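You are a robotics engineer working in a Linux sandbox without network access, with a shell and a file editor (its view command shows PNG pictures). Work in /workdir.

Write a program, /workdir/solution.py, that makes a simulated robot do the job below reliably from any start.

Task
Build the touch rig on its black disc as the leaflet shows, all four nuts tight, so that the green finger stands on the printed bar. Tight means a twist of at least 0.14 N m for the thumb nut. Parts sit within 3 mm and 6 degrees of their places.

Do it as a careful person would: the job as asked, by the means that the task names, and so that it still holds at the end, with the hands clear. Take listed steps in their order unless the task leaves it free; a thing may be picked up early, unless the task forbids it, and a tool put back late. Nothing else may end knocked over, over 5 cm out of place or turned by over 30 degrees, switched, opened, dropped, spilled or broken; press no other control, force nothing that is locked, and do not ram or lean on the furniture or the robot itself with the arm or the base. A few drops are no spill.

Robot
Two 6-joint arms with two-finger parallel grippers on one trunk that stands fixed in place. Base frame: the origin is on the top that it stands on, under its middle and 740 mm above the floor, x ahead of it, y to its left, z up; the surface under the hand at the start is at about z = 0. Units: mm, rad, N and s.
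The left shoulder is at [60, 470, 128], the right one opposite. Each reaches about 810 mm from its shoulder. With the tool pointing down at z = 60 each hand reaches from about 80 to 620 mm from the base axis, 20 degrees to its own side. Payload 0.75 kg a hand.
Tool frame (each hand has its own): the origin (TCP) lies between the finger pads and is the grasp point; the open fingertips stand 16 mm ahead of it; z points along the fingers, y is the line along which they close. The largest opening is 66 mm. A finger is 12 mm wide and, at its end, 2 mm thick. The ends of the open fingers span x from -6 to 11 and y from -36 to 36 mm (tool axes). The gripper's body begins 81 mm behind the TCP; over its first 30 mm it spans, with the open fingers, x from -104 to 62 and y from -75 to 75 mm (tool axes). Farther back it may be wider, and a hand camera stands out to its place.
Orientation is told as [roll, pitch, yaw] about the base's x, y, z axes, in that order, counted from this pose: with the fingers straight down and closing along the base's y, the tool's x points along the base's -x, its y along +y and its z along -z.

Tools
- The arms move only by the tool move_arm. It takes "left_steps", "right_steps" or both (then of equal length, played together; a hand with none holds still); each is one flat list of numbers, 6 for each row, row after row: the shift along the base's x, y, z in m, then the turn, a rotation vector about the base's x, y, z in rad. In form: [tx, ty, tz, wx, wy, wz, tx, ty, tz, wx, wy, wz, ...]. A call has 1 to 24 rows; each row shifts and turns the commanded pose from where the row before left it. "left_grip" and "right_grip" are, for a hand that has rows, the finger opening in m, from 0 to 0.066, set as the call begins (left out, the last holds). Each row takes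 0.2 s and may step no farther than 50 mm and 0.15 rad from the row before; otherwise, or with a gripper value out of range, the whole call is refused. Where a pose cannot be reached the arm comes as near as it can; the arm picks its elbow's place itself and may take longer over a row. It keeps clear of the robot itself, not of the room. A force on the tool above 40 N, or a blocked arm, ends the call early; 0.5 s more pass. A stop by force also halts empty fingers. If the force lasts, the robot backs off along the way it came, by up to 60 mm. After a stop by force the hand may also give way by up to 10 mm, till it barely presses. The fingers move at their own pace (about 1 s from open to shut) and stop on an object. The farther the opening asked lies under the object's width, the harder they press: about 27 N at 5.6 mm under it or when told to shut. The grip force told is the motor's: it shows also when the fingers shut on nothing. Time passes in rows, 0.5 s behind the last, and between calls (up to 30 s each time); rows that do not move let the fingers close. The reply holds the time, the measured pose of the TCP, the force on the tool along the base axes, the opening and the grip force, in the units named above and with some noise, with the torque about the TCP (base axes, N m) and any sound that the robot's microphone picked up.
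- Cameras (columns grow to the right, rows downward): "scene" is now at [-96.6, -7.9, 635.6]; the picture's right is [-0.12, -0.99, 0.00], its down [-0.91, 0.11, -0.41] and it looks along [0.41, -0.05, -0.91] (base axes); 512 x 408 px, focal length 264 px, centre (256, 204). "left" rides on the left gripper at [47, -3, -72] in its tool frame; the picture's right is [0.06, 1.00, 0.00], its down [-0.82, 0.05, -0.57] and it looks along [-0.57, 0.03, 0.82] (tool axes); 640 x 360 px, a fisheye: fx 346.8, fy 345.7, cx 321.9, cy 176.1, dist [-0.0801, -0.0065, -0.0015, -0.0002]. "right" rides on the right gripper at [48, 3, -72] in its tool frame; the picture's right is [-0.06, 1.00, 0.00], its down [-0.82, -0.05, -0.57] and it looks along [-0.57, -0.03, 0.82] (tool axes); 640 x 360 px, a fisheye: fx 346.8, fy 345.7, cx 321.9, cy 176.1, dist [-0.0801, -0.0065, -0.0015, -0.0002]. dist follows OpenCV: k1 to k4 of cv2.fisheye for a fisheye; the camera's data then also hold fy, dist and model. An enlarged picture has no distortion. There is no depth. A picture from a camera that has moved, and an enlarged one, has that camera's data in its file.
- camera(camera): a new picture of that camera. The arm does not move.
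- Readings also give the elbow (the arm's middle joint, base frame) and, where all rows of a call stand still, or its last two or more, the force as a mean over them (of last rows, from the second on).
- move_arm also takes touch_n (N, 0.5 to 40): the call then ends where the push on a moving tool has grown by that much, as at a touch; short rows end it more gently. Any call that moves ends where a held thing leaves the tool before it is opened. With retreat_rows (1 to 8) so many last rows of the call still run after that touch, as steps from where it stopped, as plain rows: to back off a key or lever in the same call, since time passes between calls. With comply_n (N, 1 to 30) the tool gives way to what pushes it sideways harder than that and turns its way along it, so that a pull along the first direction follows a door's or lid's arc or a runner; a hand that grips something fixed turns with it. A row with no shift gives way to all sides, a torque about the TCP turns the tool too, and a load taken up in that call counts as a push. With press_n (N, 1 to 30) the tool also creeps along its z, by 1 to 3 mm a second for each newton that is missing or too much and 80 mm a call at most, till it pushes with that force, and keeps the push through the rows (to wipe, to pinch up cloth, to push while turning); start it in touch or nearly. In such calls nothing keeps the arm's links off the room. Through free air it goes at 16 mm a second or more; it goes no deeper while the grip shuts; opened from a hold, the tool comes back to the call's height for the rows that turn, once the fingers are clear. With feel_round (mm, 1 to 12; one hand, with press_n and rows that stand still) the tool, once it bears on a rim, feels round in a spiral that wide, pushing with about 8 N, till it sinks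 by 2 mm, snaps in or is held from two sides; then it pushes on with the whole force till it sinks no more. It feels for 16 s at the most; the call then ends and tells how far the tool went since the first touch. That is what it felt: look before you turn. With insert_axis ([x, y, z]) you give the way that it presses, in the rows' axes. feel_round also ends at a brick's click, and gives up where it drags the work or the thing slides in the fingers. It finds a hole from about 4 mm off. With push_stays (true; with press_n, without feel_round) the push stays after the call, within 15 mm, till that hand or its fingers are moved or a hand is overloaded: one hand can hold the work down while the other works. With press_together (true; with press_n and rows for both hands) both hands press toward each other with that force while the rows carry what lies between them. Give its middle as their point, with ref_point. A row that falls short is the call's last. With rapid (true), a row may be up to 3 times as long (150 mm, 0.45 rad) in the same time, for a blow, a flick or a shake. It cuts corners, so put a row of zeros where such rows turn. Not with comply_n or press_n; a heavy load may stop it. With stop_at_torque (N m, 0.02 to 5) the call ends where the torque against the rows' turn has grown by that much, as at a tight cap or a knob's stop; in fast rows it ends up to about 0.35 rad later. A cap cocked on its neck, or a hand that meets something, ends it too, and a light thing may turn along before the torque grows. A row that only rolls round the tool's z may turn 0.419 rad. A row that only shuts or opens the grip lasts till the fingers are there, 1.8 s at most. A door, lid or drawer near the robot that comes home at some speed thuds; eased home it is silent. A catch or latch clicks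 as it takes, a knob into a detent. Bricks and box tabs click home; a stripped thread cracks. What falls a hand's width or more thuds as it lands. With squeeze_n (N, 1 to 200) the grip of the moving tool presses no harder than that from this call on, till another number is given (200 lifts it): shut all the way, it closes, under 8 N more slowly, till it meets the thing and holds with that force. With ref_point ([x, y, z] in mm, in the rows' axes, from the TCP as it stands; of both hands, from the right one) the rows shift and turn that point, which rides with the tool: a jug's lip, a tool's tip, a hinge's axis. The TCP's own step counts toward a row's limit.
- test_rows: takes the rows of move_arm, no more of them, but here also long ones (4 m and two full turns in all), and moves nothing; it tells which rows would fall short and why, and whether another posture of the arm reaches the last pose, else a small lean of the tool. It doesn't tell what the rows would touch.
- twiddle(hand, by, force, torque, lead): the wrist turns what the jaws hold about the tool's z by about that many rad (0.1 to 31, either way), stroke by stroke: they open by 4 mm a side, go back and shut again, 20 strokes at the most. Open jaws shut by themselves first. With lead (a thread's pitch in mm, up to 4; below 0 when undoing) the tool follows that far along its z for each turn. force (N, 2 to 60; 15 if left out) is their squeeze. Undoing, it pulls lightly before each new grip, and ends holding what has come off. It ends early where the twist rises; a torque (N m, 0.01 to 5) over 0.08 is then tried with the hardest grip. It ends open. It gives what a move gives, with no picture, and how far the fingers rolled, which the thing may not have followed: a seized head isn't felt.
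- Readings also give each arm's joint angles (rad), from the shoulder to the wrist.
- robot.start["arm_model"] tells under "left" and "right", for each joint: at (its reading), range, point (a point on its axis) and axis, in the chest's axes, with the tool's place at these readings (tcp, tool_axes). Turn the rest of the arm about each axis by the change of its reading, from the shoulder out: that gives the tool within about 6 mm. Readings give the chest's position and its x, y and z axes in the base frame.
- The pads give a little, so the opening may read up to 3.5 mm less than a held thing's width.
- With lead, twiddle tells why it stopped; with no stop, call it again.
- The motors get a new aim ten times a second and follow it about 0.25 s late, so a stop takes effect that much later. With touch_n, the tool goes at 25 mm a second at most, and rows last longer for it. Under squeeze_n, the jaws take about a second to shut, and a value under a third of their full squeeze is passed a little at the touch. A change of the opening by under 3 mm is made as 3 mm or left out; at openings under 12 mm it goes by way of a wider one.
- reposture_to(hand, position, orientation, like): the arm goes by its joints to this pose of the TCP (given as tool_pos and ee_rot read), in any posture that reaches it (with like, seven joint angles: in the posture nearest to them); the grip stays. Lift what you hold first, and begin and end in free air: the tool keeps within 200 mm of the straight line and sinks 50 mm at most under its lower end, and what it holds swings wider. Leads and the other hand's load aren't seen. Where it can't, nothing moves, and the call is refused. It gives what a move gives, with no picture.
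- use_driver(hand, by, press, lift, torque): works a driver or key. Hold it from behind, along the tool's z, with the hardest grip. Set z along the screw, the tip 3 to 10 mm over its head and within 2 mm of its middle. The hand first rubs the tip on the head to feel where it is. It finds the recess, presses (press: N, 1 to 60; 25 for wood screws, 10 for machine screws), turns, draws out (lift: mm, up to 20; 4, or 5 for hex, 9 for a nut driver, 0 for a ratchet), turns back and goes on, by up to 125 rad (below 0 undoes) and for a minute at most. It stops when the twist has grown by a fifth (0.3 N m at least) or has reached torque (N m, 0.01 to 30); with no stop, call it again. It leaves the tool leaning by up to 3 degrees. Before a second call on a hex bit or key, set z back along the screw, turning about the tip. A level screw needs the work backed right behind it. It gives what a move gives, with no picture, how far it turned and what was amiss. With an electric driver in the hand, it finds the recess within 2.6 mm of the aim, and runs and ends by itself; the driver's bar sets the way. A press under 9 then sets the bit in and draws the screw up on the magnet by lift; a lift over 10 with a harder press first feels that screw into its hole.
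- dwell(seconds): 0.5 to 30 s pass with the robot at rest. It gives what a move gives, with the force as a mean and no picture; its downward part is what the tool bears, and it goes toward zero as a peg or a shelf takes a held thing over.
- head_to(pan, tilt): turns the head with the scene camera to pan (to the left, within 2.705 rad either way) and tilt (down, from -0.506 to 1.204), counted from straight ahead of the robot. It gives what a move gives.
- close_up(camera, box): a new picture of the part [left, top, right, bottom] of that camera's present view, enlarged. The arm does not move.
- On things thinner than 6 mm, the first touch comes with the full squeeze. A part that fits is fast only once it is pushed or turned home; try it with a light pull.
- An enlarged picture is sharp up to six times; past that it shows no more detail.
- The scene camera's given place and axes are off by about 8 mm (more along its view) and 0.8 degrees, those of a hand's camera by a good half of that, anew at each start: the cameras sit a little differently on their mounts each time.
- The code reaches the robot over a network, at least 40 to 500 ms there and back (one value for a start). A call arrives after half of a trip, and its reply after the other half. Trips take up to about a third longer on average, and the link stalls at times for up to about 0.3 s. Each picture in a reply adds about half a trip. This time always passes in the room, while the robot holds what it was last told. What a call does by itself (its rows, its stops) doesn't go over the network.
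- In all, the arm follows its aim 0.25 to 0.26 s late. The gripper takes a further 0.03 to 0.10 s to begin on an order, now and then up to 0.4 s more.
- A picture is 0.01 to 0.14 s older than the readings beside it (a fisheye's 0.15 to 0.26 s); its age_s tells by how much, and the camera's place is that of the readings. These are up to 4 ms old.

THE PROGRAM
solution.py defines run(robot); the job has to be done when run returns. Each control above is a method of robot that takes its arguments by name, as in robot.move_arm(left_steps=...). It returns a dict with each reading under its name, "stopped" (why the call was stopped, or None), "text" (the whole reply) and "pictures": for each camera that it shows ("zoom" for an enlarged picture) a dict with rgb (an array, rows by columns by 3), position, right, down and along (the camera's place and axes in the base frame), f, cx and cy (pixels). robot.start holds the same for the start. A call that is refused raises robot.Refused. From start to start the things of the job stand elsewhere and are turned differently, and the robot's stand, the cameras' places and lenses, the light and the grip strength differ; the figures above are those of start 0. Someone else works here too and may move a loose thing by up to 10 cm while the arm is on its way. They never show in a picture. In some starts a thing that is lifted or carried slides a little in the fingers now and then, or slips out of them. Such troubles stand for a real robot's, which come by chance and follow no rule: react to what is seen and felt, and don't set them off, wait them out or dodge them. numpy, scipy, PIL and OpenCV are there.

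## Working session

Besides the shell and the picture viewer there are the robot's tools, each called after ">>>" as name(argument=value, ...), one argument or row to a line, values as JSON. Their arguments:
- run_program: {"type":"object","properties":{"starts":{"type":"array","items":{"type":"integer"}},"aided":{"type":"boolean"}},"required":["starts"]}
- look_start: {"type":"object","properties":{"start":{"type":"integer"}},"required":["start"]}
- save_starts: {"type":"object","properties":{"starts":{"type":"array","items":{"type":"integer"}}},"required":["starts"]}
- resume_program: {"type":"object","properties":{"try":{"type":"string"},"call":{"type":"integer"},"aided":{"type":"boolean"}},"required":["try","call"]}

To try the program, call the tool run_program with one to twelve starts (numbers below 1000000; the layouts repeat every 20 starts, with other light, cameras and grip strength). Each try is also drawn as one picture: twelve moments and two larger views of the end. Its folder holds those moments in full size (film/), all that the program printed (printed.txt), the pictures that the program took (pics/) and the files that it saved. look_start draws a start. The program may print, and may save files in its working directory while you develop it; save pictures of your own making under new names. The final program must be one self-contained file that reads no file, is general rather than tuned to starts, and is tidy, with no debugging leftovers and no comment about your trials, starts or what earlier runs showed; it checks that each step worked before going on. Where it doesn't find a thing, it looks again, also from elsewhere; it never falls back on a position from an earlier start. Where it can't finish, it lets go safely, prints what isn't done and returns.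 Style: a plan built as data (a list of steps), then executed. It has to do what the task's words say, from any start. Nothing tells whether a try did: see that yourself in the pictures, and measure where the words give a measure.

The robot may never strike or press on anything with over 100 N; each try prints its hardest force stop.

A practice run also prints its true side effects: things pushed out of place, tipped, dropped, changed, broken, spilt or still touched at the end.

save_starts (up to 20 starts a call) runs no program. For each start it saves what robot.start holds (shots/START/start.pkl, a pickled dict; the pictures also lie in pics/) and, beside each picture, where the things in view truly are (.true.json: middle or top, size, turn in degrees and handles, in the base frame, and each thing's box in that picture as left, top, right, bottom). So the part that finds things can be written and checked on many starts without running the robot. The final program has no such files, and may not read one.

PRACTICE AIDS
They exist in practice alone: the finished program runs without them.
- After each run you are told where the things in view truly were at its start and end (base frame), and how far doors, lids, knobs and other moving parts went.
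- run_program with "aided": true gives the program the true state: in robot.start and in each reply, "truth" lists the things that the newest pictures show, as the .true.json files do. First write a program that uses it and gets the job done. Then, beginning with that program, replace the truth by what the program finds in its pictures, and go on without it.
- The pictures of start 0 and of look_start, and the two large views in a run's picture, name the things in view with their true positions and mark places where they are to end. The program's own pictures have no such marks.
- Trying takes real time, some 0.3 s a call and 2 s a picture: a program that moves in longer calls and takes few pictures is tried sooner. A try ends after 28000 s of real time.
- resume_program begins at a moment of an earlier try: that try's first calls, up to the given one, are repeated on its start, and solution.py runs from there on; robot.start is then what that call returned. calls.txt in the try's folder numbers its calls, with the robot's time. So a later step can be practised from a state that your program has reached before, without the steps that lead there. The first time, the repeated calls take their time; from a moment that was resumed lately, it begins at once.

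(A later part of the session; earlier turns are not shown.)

View /tmp/m.png

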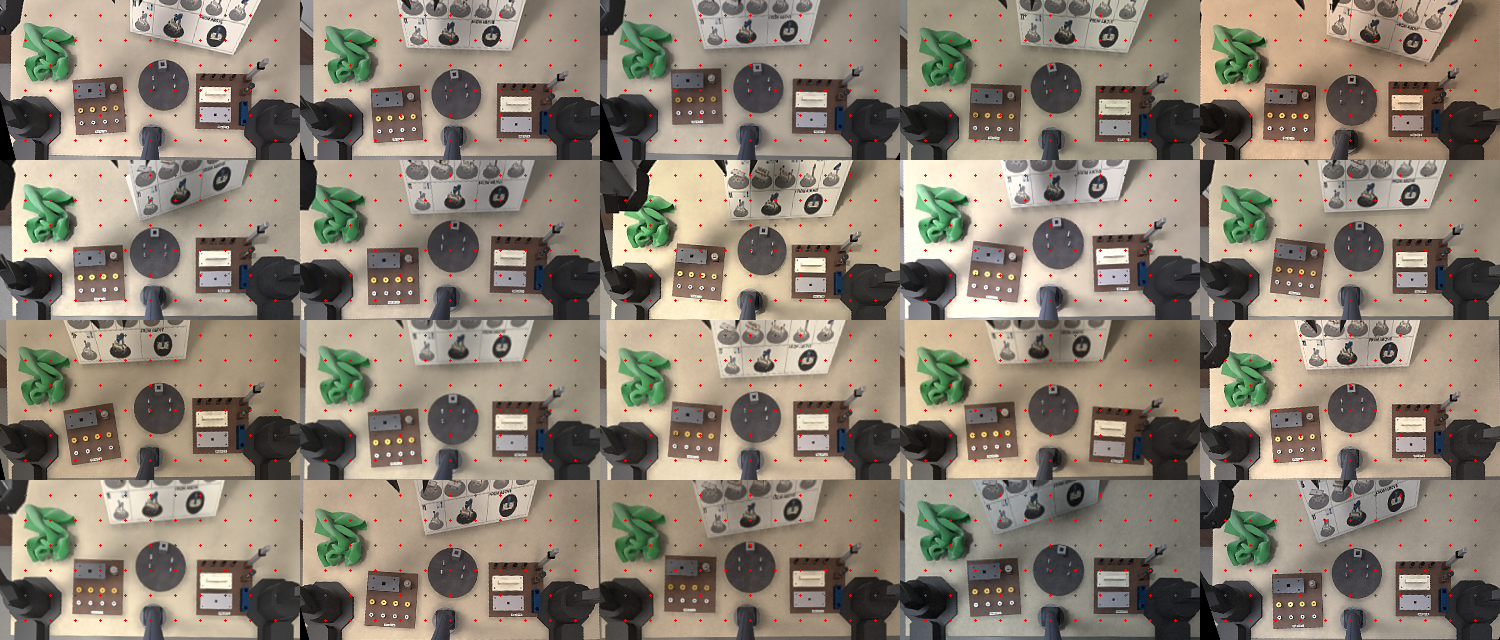

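```bash
cd /workdir && ls && wc -l src/* && cat src/a_geometry.py src/b_models.py
```

```text
dims.json
pics
runs
shots
solution.py
src
start0
tools
views.pkl
views2.pkl
   77 src/a_geometry.py
   80 src/b_models.py
  291 src/c_vision.py
  233 src/d_arm.py
  263 src/e_bench.py
  468 src/f_steps.py
   94 src/z_dev.py
 1506 total
"""Builds the touch rig on its disc, part by part, as the leaflet shows.

Every thing is a small model of boxes and cylinders whose edges are fitted to the
pictures. Lengths are in mm, angles in rad, poses are 4 x 4 matrices.
"""
import copy
import itertools
from collections import namedtuple

import cv2
import numpy as np
from scipy.optimize import lsq_linear
from scipy.spatial.transform import Rotation

# ---------------------------------------------------------------- poses

DEG = np.pi / 180


def turn(vector):
    return cv2.Rodrigues(np.array(vector, float))[0]


def turn_vector(matrix):
    return Rotation.from_matrix(matrix[:3, :3]).as_rotvec()


def frame(axes=np.eye(3), place=(0, 0, 0)):
    u, _, vt = np.linalg.svd(axes)
    pose = np.eye(4)
    pose[:3, :3], pose[:3, 3] = u @ vt, place
    return pose


def at(x=0.0, y=0.0, z=0.0, yaw=0.0):
    return frame(turn([0, 0, yaw]), (x, y, z))


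def raised(pose, height):
    return at(z=height) @ pose


def inv(pose):
    return np.linalg.inv(pose)


def moved(pose, points):
    return np.asarray(points, float) @ pose[:3, :3].T + pose[:3, 3]


def about(pivot, change):
    """The motion that turns by change[3:] about the pivot and shifts by change[:3]."""
    axes = turn(change[3:])
    return frame(axes, pivot - axes @ pivot + change[:3])


def gap(goal, pose):
    """The shift and the turn that lead from the pose to the goal."""
    return np.r_[goal[:3, 3] - pose[:3, 3], turn_vector(goal[:3, :3] @ pose[:3, :3].T)]


def yaw_of(pose):
    return np.arctan2(-pose[0, 1], pose[1, 1])


def tilt_of(pose):
    return np.arccos(np.clip(pose[2, 2], -1, 1))


def wrapped(angle, period=2 * np.pi):
    return (angle + period / 2) % period - period / 2


def norm(vector):
    return float(np.linalg.norm(vector))


# ---------------------------------------------------------------- the kit

SOLID = ('box', 'rod')


def box(half_x, half_y, foot, top, x=0, y=0):
    return ('box', x, y, foot, top, half_x, half_y)


def rod(radius, foot, top, x=0, y=0):
    return ('rod', x, y, foot, top, radius, radius)


def square(half, z, x=0, y=0):
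    return ('square', x, y, z, z, half, half)


def ring(radius, z, x=0, y=0):
    return ('ring', x, y, z, z, radius, radius)


BAR_TOP = 80.5
STUDS = [(18, -40), (-18, -40), (18, 40), (-18, 40)]
PIN_HOLES = [(20, 52), (-20, -52), (-20, 52), (20, -52)]
PEG_ROWS = (-97, -51, -5, 41)
PIN_ROWS = (50, 12, -26, -64)
RINGS = np.array([[25.215 * i, 25.215 * j, 10] for i in range(-3, 4) for j in range(-3, 4)
                  if np.hypot(i, j) < 3.4])
RAILS = [box(24, 2.5, 7, 15, 0, y) for y in (-28, 28)]

BASES = {
    'disc': [rod(99.4, 0, 10), box(15, 15, 10, 34.8, 66), square(7.25, 34.8, 66)]
    + [rod(3, 23.6, 43.7, *stud) for stud in STUDS] + [ring(2, 45.3, *stud) for stud in STUDS],
    'tray A': [box(110, 100, 0, 7, -56.4, -28.3), box(11.2, 11.2, 7, 17.8, 0, -96)] + RAILS,
    'tray B': [box(109.7, 109.6, 0, 7, 58, -38), box(11.4, 11.4, 7, 30.6, 144, -122),
               box(11.2, 11.2, 7, 32.8, 90, -110), square(7.35, 32.8, 90, -110)]
    + [box(6.9, 6.9, 7, 23.4, 146, y) for y in PIN_ROWS] + RAILS,
}
SHAPES = {
    'spacer': [rod(7.35, 0, 12), ring(3.55, 12)],
    'lower plate': [box(29, 60, 0, 6), square(6.8, 6)] + [ring(3.5, 6, *stud) for stud in STUDS],
    'thumb nut': [rod(9.86, 3, 13), ring(3.2, 13), rod(6.5, 0, 3)],
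    'load cell': [box(6.5, 6.5, 0, 10), rod(13, 10, 27.7), box(5, 5, 27.7, 32.5), square(3.8, 33.5)],
    'upper plate': [box(29, 60, 0, 6), square(5.2, 6)] + [ring(2.9, 6, *hole) for hole in PIN_HOLES],
    'printed bar': [box(29, 60, 0, 10), box(6, 39.8, 10, 28.4)]
    + [ring(2.8, 10, *hole) for hole in PIN_HOLES],
    'locating pin': [rod(1, 0, 2.7), rod(2.5, 2.7, 16.4), rod(5.9, 16.4, 26.7)],
    'collared post': [box(7, 7, 0, 117.5), square(5.5, 119), box(12, 12, 87, 93)],
    'finger arm': [box(46, 12.5, 0, 19.7), square(7.2, 19.7, 33), ring(7.35, 19.7, -33)],
    'test finger': [rod(6.85, 7, 54), rod(9.95, 54, 64.5)],
}
HOMES = {
    'spacer': ('tray A', [at(-124, y, 7) for y in PEG_ROWS]),
    'lower plate': ('tray A', [at(0, 0, 15)]),
    'thumb nut': ('tray A', [at(-74, y, 7) for y in PEG_ROWS]),
    'load cell': ('tray A', [at(0, -96, 8)]),
    'upper plate': ('tray B', [at(0, 0, 15)]),
    'printed bar': ('tray B', [at(80, 0, 7)]),
    'locating pin': ('tray B', [at(146, y, 8.5) for y in PIN_ROWS]),
    'collared post': ('tray B', [at(144, -122, 7)]),
    'finger arm': ('tray B', [at(8, -110, 7)]),
    'test finger': ('tray B', [at(90, -110, 7)]),
}

Kind = namedtuple('Kind', 'width tips yaws period lift depth wobble rests')
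ANY, FLAT = (0, 30, 60, 90), ((0, 0), (22, 0), (-22, 0), (0, 28), (0, -28))
KINDS = {
    'spacer': Kind(15, 3, ANY, 0, 10, 35, 0, ((0, 0), (90, 0))),
    'lower plate': Kind(58, -4.5, (90,), 180, 8, 23, 0, FLAT),
    'thumb nut': Kind(20, 3, ANY, 0, 10, 11.5, 0, ((0, 0), (90, 0), (180, 0))),
    'load cell': Kind(26, 16, ANY, 90, 11, 10, 0, ((0, 0), (40, 0), (90, 0), (145, 0))),
    'upper plate': Kind(58, -4.5, (90,), 180, 8, 5.5, 0, FLAT),
    'printed bar': Kind(12, 15, (90,), 180, 4, 0, 0, FLAT),
    'locating pin': Kind(12, 18.5, ANY, 0, 16, 15.5, 0.01, ((0, 0), (85, 0), (180, 0))),
    'collared post': Kind(14, 100, (0, 90), 90, 25, 25, 0.02, ((0, 0), (70, 0), (87, 0), (105, 0))),
    'finger arm': Kind(25, 5, (0,), 360, 4, 26, 0, ((0, 0), (0, 25), (0, -25), (90, 0))),
    'test finger': Kind(20, 55, (90, 60), 0, 27, 39.5, 0.03, ((0, 0), (87, 0), (180, 0))),
}
```

```bash
cd /workdir && cat src/d_arm.py
```

```text
# ---------------------------------------------------------------- the arms

DOWN = np.diag([-1.0, 1.0, -1.0, 1.0])
JOINTS = [0, 1, 3, 4, 5, 6]
PLAY = np.array([2, 16, 7, 2, 2.5, 1.5]) * 1e-3
TIPS = 16.0
FINGER_EDGE = np.array([(-20, 4.8, -31), (-2, 0, 16), (8, 0, 16), (8, 1.6, 16), (10, 6, 6), (15, 18, -21)])
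FINGER_HULL = np.vstack([FINGER_EDGE, [(22, 40, -55), (-30, 7, -55), (0, 60, -55)]])


class Trouble(Exception):
    """Something did not go as planned."""


class Arm:
    """One arm. Its tool pose is the read one, corrected by what its camera has seen."""

    def __init__(self, robot, side):
        self.robot, self.side = robot, side
        model = robot.start['arm_model'][side]
        chest = frame(np.array(robot.start['chest axes']).T, robot.start['chest position'])
        self.zero = np.array(model['at'])[JOINTS]
        self.points = moved(chest, model['point'])[JOINTS]
        self.axes = np.array([chest[:3, :3] @ a / norm(a) for a in np.array(model['axis'])[JOINTS]])
        self.zero_tool = chest @ frame(np.array(model['tool_axes']).T, model['tcp'])
        self.handed = np.sign(self.axes[5] @ self.zero_tool[:3, 2])
        self.offsets = np.zeros(6)
        self.held = None
        self.read(robot.start)
        self.aim = self.joints
        self.spindle = self.tool[:3, 2]
        self.mount = inv(self.tool) @ View(robot.start['pictures'][side]).pose
        self.seen_from = self.tool

    def forward(self, joints):
        """The tool's pose at these joint angles, and how it changes with each."""
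        motion, axes, points = np.eye(4), [], []
        for axis, point, angle in zip(self.axes, self.points, joints - self.zero):
            axes.append(motion[:3, :3] @ axis)
            points.append(moved(motion, point))
            motion = motion @ about(point, np.r_[0, 0, 0, axis * angle])
        pose = motion @ self.zero_tool
        return pose, np.hstack([np.cross(axes, pose[:3, 3] - points), axes]).T

    def backward(self, pose, joints):
        """The read joint angles, near the given ones, that bring the tool to a pose."""
        for _ in range(20):
            here, rates = self.forward(joints + self.offsets)
            change = np.linalg.lstsq(rates, gap(pose, here), rcond=None)[0]
            joints = joints + change / max(1, np.abs(change).max() / 0.3)
            if np.abs(change).max() < 1e-4:
                break
        return joints

    @property
    def tool(self):
        return self.forward(self.joints + self.offsets)[0]

    @property
    def wound(self):
        """How far the last joint is turned clockwise, as seen from above."""
        return self.handed * self.joints[5]

    def read(self, reply):
        """Takes over a reply; the tool's reading sharpens the rounded joint angles."""
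        joints = np.array(reply[f'{self.side}_joint angles'])[JOINTS]
        told = frame(Rotation.from_euler('xyz', reply[f'{self.side}_ee_rot']).as_matrix(),
                     reply[f'{self.side}_tool_pos']) @ DOWN
        pose, rates = self.forward(joints)
        weight = np.repeat([0.006, 0.5], 3)
        self.joints = joints + np.linalg.lstsq(np.vstack([rates * weight[:, None], np.eye(6)]),
                                               np.r_[gap(told, pose) * weight, np.zeros(6)], rcond=None)[0]
        self.opening = reply[f'{self.side}_gripper_width']
        self.force = np.array(reply[f'{self.side}_force'])
        self.twist = reply[f'{self.side}_ft_torque'][2]
        return reply

    def rows_through(self, poses, pace):
        """Rows along straight lines through the poses, with the joints' play taken up."""
        here, joints, play = self.tool, self.joints, self.aim - self.joints
        command, rows = self.forward(self.aim)[0], []
        for pose in poses:
            way = gap(pose, here)
            length = norm(way[:3])
            count = int(max(length / pace, np.sqrt(0.8 * length), norm(way[3:]) / 0.07)) + 1
            if length > 2.5:
                play = np.clip(play, -PLAY, PLAY)
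            for share in np.sin(np.arange(1, count + 1) / count * np.pi / 2) ** 2:
                after = self.backward(about(here[:3, 3], share * way) @ here, joints)
                sense, taken = np.sign(after - joints), np.minimum(np.abs(after - joints) / 0.003, 1)
                play = play + sense * np.maximum(PLAY - sense * play, 0) * taken
                joints, before, command = after, command, self.forward(after + play)[0]
                rows.append(gap(command, before) / np.repeat([1000, 1], 3))
            here = pose
        return rows, joints, play

    def play_rows(self, rows, opening=None, **options):
        options[f'{self.side}_steps'] = np.ravel(rows).astype(float).tolist()
        if opening is not None:
            options[f'{self.side}_grip'] = min(opening, 66) / 1000
        reply = self.read(self.robot.move_arm(**options))
        for row in np.reshape(rows, (-1, 6)):
            self.spindle = turn(row[3:]) @ self.spindle
        if reply['stopped']:
            self.aim, self.spindle = self.joints, self.forward(self.joints)[0][:3, 2]
        return reply

    def move(self, *poses, pace=22, opening=None, pressing=False):
        before = self.joints
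        rows, joints, play = self.rows_through(poses, pace)
        for first in range(0, len(rows), 24):
            reply = self.play_rows(rows[first:first + 24], opening)
            if reply['stopped'] or any('out of reach' in key for key in reply):
                self.aim = self.joints
                raise Trouble(f"the {self.side} arm stopped: {reply['stopped'] or 'out of reach'}")
        lead = joints + play - self.joints
        if not pressing:
            lead = np.where(np.abs(self.joints - before) > 0.003, play, np.clip(lead, -PLAY - 0.008, PLAY + 0.008))
        self.aim = self.joints + lead

    def lift(self, height, goal=None):
        """Raises the hand, and again where friction has kept it low."""
        goal = raised(self.tool if goal is None else goal, height)
        for _ in range(4):
            self.move(goal, pace=7)
            if goal[2, 3] - self.tool[2, 3] < 5:
                break

    def reaches(self, *poses):
        joints, here, rows = self.joints, self.forward(self.aim)[0], []
        for pose in poses:
            joints = self.backward(pose, joints)
            here, before = self.forward(joints)[0], here
            rows.append(gap(here, before) / np.repeat([1000, 1], 3))
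        reply = self.robot.test_rows(**{f'{self.side}_steps': np.ravel(rows).tolist()})
        return not any('fall short' in key for key in reply)

    def nudge(self, goal, point, gain=1.0, pressing=False):
        """A short move of a point of the tool, if possible without turning shoulder or elbow back."""
        tool, rates = self.forward(self.joints + self.offsets)
        rates[:3] += np.cross(rates[3:].T, tool[:3, :3] @ point).T
        way = gap(goal @ at(*point), tool @ at(*point)) * [gain, gain, 1, gain, gain, gain]
        lead = (self.aim - self.joints) / PLAY
        low, high = np.full(6, -1.0), np.full(6, 1.0)
        for joint in (1, 2):
            low[joint], high[joint] = -1e-6 - (lead[joint] < -0.5), 1e-6 + (lead[joint] > 0.5)
        weight = np.array([1, 1, 0.3, 25, 25, 25])
        change = lsq_linear(rates * weight[:, None], way * weight, (low, high), method='bvls').x
        left = way - rates @ change
        if norm(left[3:]) > 0.8 * DEG or abs(left[2]) > 1.5:
            change = np.linalg.lstsq(rates, way, rcond=None)[0]
        self.move(self.forward(self.joints + self.offsets + change)[0], pace=6, pressing=pressing)

    def miss(self, goal, point):
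        return moved(self.tool, point) - moved(goal, point)

    def sink(self, goal, point, across, above=1.2, askew=1.2 * DEG):
        """Brings a point of the tool down to where the goal puts it, and tells how far off it is."""
        for _ in range(6):
            miss, turned = self.miss(goal, point), gap(goal, self.tool)[3:]
            true = norm(miss[:2]) < across and norm(turned[:2]) < 1.2 * DEG and abs(turned[2]) < askew
            if miss[2] < (above if true else -1):
                break
            rest = min(miss[2], 0) if miss[2] < 5 else 0.2 * miss[2]
            self.nudge(raised(goal, rest), point, 0.7 if norm(miss[:2]) < 1.5 else 0.9)
            across *= 1.08
        return norm(self.miss(goal, point)[:2])

    def press(self, depth):
        """Commands the tool straight down, on top of the lead that it has."""
        step = np.r_[0, 0, -depth, 0, 0, 0]
        self.aim = self.aim + np.linalg.lstsq(self.forward(self.aim)[1], step, rcond=None)[0]
        self.play_rows(step / 1000)

    def relax(self):
        """Takes the joints' lead back, so that the arm does not creep on."""
        way = gap(self.forward(self.joints)[0], self.forward(self.aim)[0])
        self.aim = self.joints
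        self.play_rows(way / np.repeat([1000, 1], 3))

    def roll(self, angle, step=0.4, still=0, **options):
        """Turns the last joint alone, clockwise as seen from above."""
        count = int(abs(angle) / step) + 1
        self.aim = self.aim + self.handed * angle * np.eye(6)[5]
        return self.play_rows([np.r_[0, 0, 0, self.spindle * angle / count]] * count + [np.zeros(6)] * still, **options)

    def true_spindle(self, angle):
        """Rolls in free air and learns from the wrist's wobble how the commanded tool axis lies."""
        before = self.joints
        self.roll(angle)
        follows = np.linalg.pinv(self.forward(self.joints)[1])[:, 3:5]
        tilt = np.linalg.solve(follows[3:5], (self.joints - before)[3:5])
        swing = turn(self.spindle * angle)[:2, :2]
        error = swing @ np.linalg.solve(swing - np.eye(2), np.cross([*tilt, 0], self.spindle)[:2])
        self.spindle = self.spindle + [*error, 0]
        self.spindle /= norm(self.spindle)
        self.aim = self.joints + np.clip(self.aim + follows @ tilt - self.joints, -PLAY, PLAY)
        note('spindle', error=error * 1000, dq=np.round((self.joints - before)[:5] * 1000))

    def grip(self, opening, squeeze=200):
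        self.play_rows(np.zeros(6), opening, squeeze_n=squeeze)

    def finger_points(self, shape):
        return [(shape + [0, self.opening / 2, 0]) * [1, side, 1] for side in (1, -1)]

    def picture(self, box):
        """A picture of the hand's camera, with the fingers blocked out."""
        view = View(self.robot.close_up(camera=self.side, box=box)['pictures']['zoom'])
        view.pose = self.mount
        for points in self.finger_points(FINGER_HULL):
            cv2.fillConvexPoly(view.blocked, cv2.convexHull(view.project(points).astype(np.int32)), 1)
        view.blocked = cv2.dilate(view.blocked, np.ones((9, 9), np.uint8))
        view.pose, view.mount, view.opening = self.tool @ self.mount, self.mount, self.opening
        return view

    def find_fingers(self, box):
        """Learns how the camera sits on the hand from where it sees the fingers."""
        view = View(self.robot.close_up(camera=self.side, box=box)['pictures']['zoom'])
        view.pose = self.mount
        edges = [line_points(a, b, 1.0) for points in self.finger_points(FINGER_EDGE)
                 for a, b in zip(points, points[1:])]
        outline = np.vstack([e[0] for e in edges]), np.vstack([e[1] for e in edges])
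        shifts = lattice((1, 1, 1.5), 13, 13, 24) @ self.mount[:3, :3].T
        view.pose = inv(view.search(outline, TIPS * UP, shifts, slack=0.8)[0]) @ view.pose
        for reach in (10, 4):
            view.pose = inv(view.fit(outline, TIPS * UP, [5, 5, 5, 1e-3, 1e-3, 3e-3], reach)[0]) @ view.pose
        found = view.support(outline, 2.5) > 0.5
        if found:
            self.mount = view.pose
        note('fingers', view, outline, support=view.support(outline, 2.5), mount=view.pose[:3, 3])
        return found
```

```bash
cd /workdir && cat src/e_bench.py
```

```text
# ---------------------------------------------------------------- the bench

NEAR_BOX, WIDE_BOX = [150, 0, 490, 200], [110, 0, 530, 260]
REGIONS = {'disc': (200, 0, 140, 200), 'tray A': (180, 250, 150, 150), 'tray B': (90, -240, 150, 150)}
SLOTS = {'left': np.arange(0, 6), 'right': np.arange(6, 12),
         'disc': np.arange(12, 15), 'tray A': np.arange(15, 18), 'tray B': np.arange(18, 21)}
LEVEL = 1e-4


class Part:
    """One part of the kit. Its pose counts from its owner: a station, or the hand that holds it."""

    def __init__(self, kind, owner, pose):
        self.kind, self.owner, self.pose = kind, owner, pose
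        self.model = SHAPES[kind]
        self.height = max(piece[4] for piece in self.model)
        self.middle = self.height / 2 * UP
        self.size = max(self.height / 2, *(max(piece[5:]) for piece in self.model))


class Bench:
    """What is known of the things on the table, and of how far the arms' readings are off."""

    def __init__(self, robot):
        self.robot = robot
        self.arms = {side: Arm(robot, side) for side in ('left', 'right')}
        self.parts = [Part(kind, tray, pose) for kind, (tray, poses) in HOMES.items() for pose in poses]
        self.stations, self.known = {}, set()
        self.doubt = np.diag(np.r_[[2.5 * DEG] * 12, [12, 12, 2 * DEG] * 3] ** 2)

    def part(self, kind, number=0):
        return [part for part in self.parts if part.kind == kind][number]

    def frame_of(self, owner):
        return self.arms[owner].tool if owner in self.arms else self.stations[owner]

    def pose_of(self, part):
        return self.frame_of(part.owner) @ part.pose

    def put(self, part, pose, owner=None):
        part.owner = owner or part.owner
        part.pose = inv(self.frame_of(part.owner)) @ pose

    def bodies(self, owner, pose=None, but=None):
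        pose = self.frame_of(owner) if pose is None else pose
        parts = [(part.model, pose @ part.pose) for part in self.parts if part.owner == owner and part is not but]
        return parts + ([(BASES[owner], pose)] if owner in BASES else [])

    def everything(self, but=None):
        return [body for owner in (*self.stations, *self.arms) for body in self.bodies(owner, but=but)]

    def survey(self, view, station):
        """Seeks a station in a picture of the scene camera."""
        def outline(pose, pixels=2, border=3):
            return view.outline(self.bodies(station, pose), pixels=pixels, border=border)

        x, y, *reaches = REGIONS[station]
        found = []
        for motion in view.search(outline(at(x, y), 4, -99), np.array([x, y, 0]), lattice(5, *reaches, 0),
                                  np.arange(-24, 25, 4) * DEG, slack=6, count=3):
            pose = motion @ at(x, y)
            yaws = np.arange(-6, 7, 1.5) * DEG * (4 if station == 'disc' else 1)
            pose = view.search(outline(pose), pose[:3, 3], lattice((2, 2, 6), 10, 10, 18), yaws, slack=3)[0] @ pose
            pose = view.fit(outline(pose), pose[:3, 3], [8, 8, 8, 0.01, 0.01, 0.05], 3)[0] @ pose
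            found.append((view.support(outline(pose), 1), pose))
        support, pose = max(found, key=lambda entry: entry[0])
        note('survey ' + station, view, outline(pose), support=support, at=pose[:3, 3], yaw=yaw_of(pose) / DEG)
        if support > 0.5:
            self.stations[station] = at(*pose[:2, 3], 0, yaw_of(pose))
            self.unsettle(station)
        return support > 0.5

    def unsettle(self, station):
        self.doubt[SLOTS[station], SLOTS[station]] += np.array([8, 8, 2 * DEG]) ** 2

    def look(self, arm, station, box=NEAR_BOX, but=None):
        """Takes a picture and finds where the hand is in relation to a station."""
        view = arm.picture(box)
        expected, pivot = view.pose, arm.tool[:3, 3]
        bodies, held = self.bodies(station, but=but), self.bodies(arm.side)
        if but is not None:
            held = held + [(but.model, self.pose_of(but))]

        def refined(motion):
            for reach in (14, 5):
                view.pose = inv(motion) @ expected
                marks = view.ring_marks(self.stations[station], bodies + held, reach / 4) if station == 'disc' else None
                start = np.r_[moved(motion, pivot) - pivot, turn_vector(motion)]
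                change, doubt = view.fit(view.outline(bodies, held), pivot, spread, reach, start, marks)
                motion = motion @ change
            view.pose = inv(motion) @ expected
            return view.support(view.outline(bodies, held), 2), motion, doubt

        if station != 'disc' and len(view.outline(bodies, held)[0]) < 25:
            return view
        self.age(arm)
        rates = self.rates(arm, station)
        spread = 2 * np.sqrt(np.diag(rates @ self.doubt @ rates.T))
        searches = [(lattice((1, 1, 2), 5, 5, 4), [0], 1, 1), (lattice((2, 2, 5), 36, 36, 25), np.arange(-8, 9, 2) * DEG, 2.5, 4)]
        found = []
        for shifts, yaws, slack, count in searches[int(spread[0] > 12):]:
            view.pose = expected
            found += [refined(motion) for motion in
                      view.search(view.outline(bodies, held, pixels=14), pivot, shifts, yaws, slack, count)]
            support, motion, doubt = max(found, key=lambda entry: entry[0] + 0.1 * (entry is found[0]))
            if support > 0.65:
                break
            spread = np.maximum(spread, [20, 20, 0, 0, 0, 0.1])
        view.pose = inv(motion) @ expected
        note('look ' + station, view, view.outline(bodies, held), support=support, n=len(found),
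             d=pivot - moved(motion, pivot), r=-turn_vector(motion) / DEG, sd=np.sqrt(np.diag(doubt))[:3])
        if support < 0.5:
            raise Trouble(f'the {station} is not where it was')
        if (arm.side, station) in self.known and norm((moved(motion, pivot) - pivot)[:2]) > 6:
            self.unsettle(station)
        self.learn(arm, station, inv(motion) @ arm.tool, 4 * doubt)
        view.pose = arm.tool @ arm.mount
        return view

    def age(self, arm):
        """The farther a hand has gone since it last looked, the less its correction is trusted."""
        way = gap(arm.tool, arm.seen_from)
        shift, turned = norm(way[:3]), norm(way[3:])
        drift = np.repeat([0.5 + 0.005 * shift + turned, 0.003 + 3e-5 * shift + 0.008 * turned], 3)
        spread = np.linalg.pinv(arm.forward(arm.joints + arm.offsets)[1]) * drift
        self.doubt[np.ix_(SLOTS[arm.side], SLOTS[arm.side])] += spread @ spread.T
        self.doubt[SLOTS['disc'], SLOTS['disc']] += np.array([0.3, 0.3, 0.004]) ** 2

    def rates(self, arm, station):
        """How the tool's pose, as seen from a station, changes with all that is estimated."""
        rates = np.zeros((6, len(self.doubt)))
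        tool, rates[:, SLOTS[arm.side]] = arm.forward(arm.joints + arm.offsets)
        swing = np.r_[np.cross(UP, tool[:3, 3] - self.stations[station][:3, 3]), UP]
        rates[:, SLOTS[station]] = -np.c_[np.eye(6)[:, :2], swing]
        return rates

    def learn(self, arm, station, tool, doubt):
        """Shares a seen error out among the joints' offsets and the stations' poses (a Kalman step)."""
        seen = inv(self.stations[station]) @ tool
        applied = np.zeros(len(self.doubt))
        for _ in range(3):
            rates = self.rates(arm, station)
            gain = self.doubt @ rates.T @ np.linalg.inv(rates @ self.doubt @ rates.T + doubt)
            change = gain @ (gap(self.stations[station] @ seen, arm.tool) + rates @ applied) - applied
            applied += change
            for side, each in self.arms.items():
                each.offsets = each.offsets + change[SLOTS[side]]
            for name, pose in self.stations.items():
                x, y, yaw = change[SLOTS[name]]
                self.stations[name] = at(x, y) @ pose @ at(yaw=yaw)
        self.doubt -= gain @ rates @ self.doubt
        self.doubt = (self.doubt + self.doubt.T) / 2
        arm.seen_from = arm.tool

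    def match(self, view, part, shifts, yaws, spread, axes=np.eye(4), pivot=None, slack=0.6):
        """The pose near its expected one at which a part fits a picture best, and how well it does.

        Shifts and spread count along the given axes.
        """
        world, back = view.pose, inv(axes)
        view.pose, pose = back @ world, back @ self.pose_of(part)
        others = [(model, back @ place) for model, place in self.everything(but=part)]
        pivot = pose[:3, 3] if pivot is None else pivot

        def outline(motion):
            return view.outline([(part.model, motion @ pose)], others, pixels=4)

        motion = view.search(outline(np.eye(4)), pivot, shifts, yaws, slack)[0]
        for reach in (6, 3):
            start = np.r_[moved(motion, pivot) - pivot, turn_vector(motion)]
            motion = view.fit(outline(motion), moved(motion, pivot), spread, reach, start)[0] @ motion
        support = view.support(outline(motion), 2)
        note('match ' + part.kind, view, outline(motion), support=support, d=moved(motion, pivot) - pivot, r=turn_vector(motion) / DEG)
        view.pose = world
        return axes @ motion @ pose, support

    def find_standing(self, view, part, reach=3, rise=0):
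        """Finds an upright part near where it is expected, and up to so much higher."""
        kind = KINDS[part.kind]
        yaws = np.arange(-6, 7) * DEG if kind.period else [0]
        shifts = lattice((0.5, 0.5, 1), reach, reach, rise / 2) + int(rise / 2) * UP
        sideways = 0.4 if kind.wobble or rise else 3
        spread = [sideways, sideways, 0.05 + rise, kind.wobble + LEVEL, kind.wobble + LEVEL, 0.1 if kind.period else LEVEL]
        if part.kind == 'finger arm' and part.owner == 'disc':
            shifts, spread = lattice((0.5, 0.5, 1), 4, 3, 4), [3, 3, 2, 0.02, 0.05, 0.05]
        pose, support = self.match(view, part, shifts, yaws, spread)
        if support > 0.5:
            self.put(part, pose)
        return support > 0.5

    def find_held(self, view, arm, fresh=False):
        """Finds the part in the fingers, where it may have slid since the last look."""
        part, pivot = arm.held, (TIPS - 3) * UP
        spin = 0.02 if KINDS[part.kind].period else LEVEL
        pose, support = self.match(view, part, lattice(0.5, 2, 1.5, 0), [0], [1, 1, 0.3, 0.005, 0.02, spin], arm.tool, pivot)
        shift = norm(moved(inv(arm.tool) @ pose @ inv(part.pose), pivot) - pivot)
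        if support < 0.6 or (not fresh and (shift > 0.5 or support < 0.85)):
            slid = self.match(view, part, lattice(0.5, 4, 1, 7) + 2 * UP, [0], [1, 0.5, 4, 0.01, 0.1, spin], arm.tool, pivot)
            if slid[1] > support + (-0.03 if shift > 0.5 else 0.06):
                pose, support = slid
        if support > 0.5:
            self.put(part, pose)
        return support > 0.5

    def home_in(self, view, part, pose, reach):
        """Finds a part that lies in any way, from a rough pose. Gives its merit, its support and its pose."""
        others = [body for body in self.everything(but=part) if norm((body[1] - pose)[:2, 3]) < part.size + 150]
        chance = np.random.default_rng(0)
        for scale in np.geomspace(reach, 0.7, 5):
            middle = moved(pose, part.middle)
            outline = view.outline([(part.model, pose)], others if scale < 1 else (), pixels=6)
            if len(outline[0]) < 10:
                return 0, 0, pose
            changes = chance.normal(size=(900, 7)) * scale * chance.uniform(size=(900, 1))
            changes = np.c_[changes[:, :3] + changes[:, 6:] * (middle - view.pose[:3, 3]) / 60,
                            changes[:, 3:6] * [2, 2, 1] / (part.size + 10)]
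            pose = about(middle, changes[view.scores(outline, middle, changes, 0.6 * scale).argmax()]) @ pose
        for pixels in (5, 3):
            outline = view.outline([(part.model, pose)], others, pixels=3)
            pose = view.fit(outline, moved(pose, part.middle), [4, 4, 4, 0.1, 0.1, 0.1], pixels)[0] @ pose
        outline = view.outline([(part.model, pose)], others, pixels=3)
        support = view.support(outline)
        return (support - 0.5) * np.sqrt(len(outline[0])), support, pose

    def sightings(self, view, part, around, radius):
        """The poses in which a stray part may lie around a point, the likeliest first."""
        kind, step = KINDS[part.kind], 0.9 + part.size / 28
        view = view.without(self.everything(but=part))
        tiles = lattice(36 * step, *[radius + 18 * step] * 2, 0) + around
        tiles = tiles[view.shows(tiles, -40 * step) & (np.linalg.norm(tiles - around, axis=1) < radius + 20 * step)]
        rough = []
        for tile in tiles:
            shifts = lattice(step, 18 * step, 18 * step, 0)
            shifts[:, 2] = self.floor(tile + shifts, part) - tile[2]
            shifts = shifts[np.linalg.norm((tile + shifts - around)[:, :2], axis=1) < radius]
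            for tilt in np.array(kind.rests) * DEG if len(shifts) else ():
                rest = frame(turn([*tilt, 0])) @ at(*-part.middle)
                rest = raised(rest, -surface_points([(part.model, rest)])[:, 2].min())
                period = kind.period * DEG if kind.period == 180 or abs(rest[2, 2]) > 0.99 else 2 * np.pi
                for yaw in np.arange(0, period + 1e-6, 2.4 * step / part.size):
                    pose = at(*tile, yaw) @ rest
                    outline = view.outline([(part.model, pose)], pixels=7, border=-300)
                    if len(outline[0]) > 10:
                        shift = view.search(outline, tile, shifts, slack=step)[0][:3, 3]
                        score = view.scores(outline, tile, np.r_[shift, 0, 0, 0][None], step)[0]
                        rough.append(((score - 0.25) * len(outline[0]) ** 0.3, at(*shift) @ pose))
        rough.sort(key=lambda entry: -entry[0])
        found = sorted((self.home_in(view, part, pose, 1.7 * step) for _, pose in rough[:20]), key=lambda entry: -entry[0])
        note('match stray', view, view.outline([(part.model, e[2]) for e in found[:1]], self.everything(but=part), pixels=3), best=[(round(e[0], 1), round(e[1], 2), moved(e[2], part.middle).round(), round(tilt_of(e[2]) / DEG)) for e in found[:2]])
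        return [pose for _, support, pose in found if support > 0.55]

    def floor(self, points, but):
        """The height of the broad surface under each point."""
        level = np.zeros(len(points))
        for model, pose in self.everything(but=but):
            _, x, y, _, top, half_x, half_y = model[0]
            if min(half_x, half_y) > 20:
                offset = np.abs(moved(inv(pose), points)[:, :2] - [x, y]) / [half_x, half_y]
                over = np.linalg.norm(offset, 2 if model[0][0] == 'rod' else np.inf, axis=1) < 1
                level = np.maximum(level, over * moved(pose, top * UP)[2])
        return level
```

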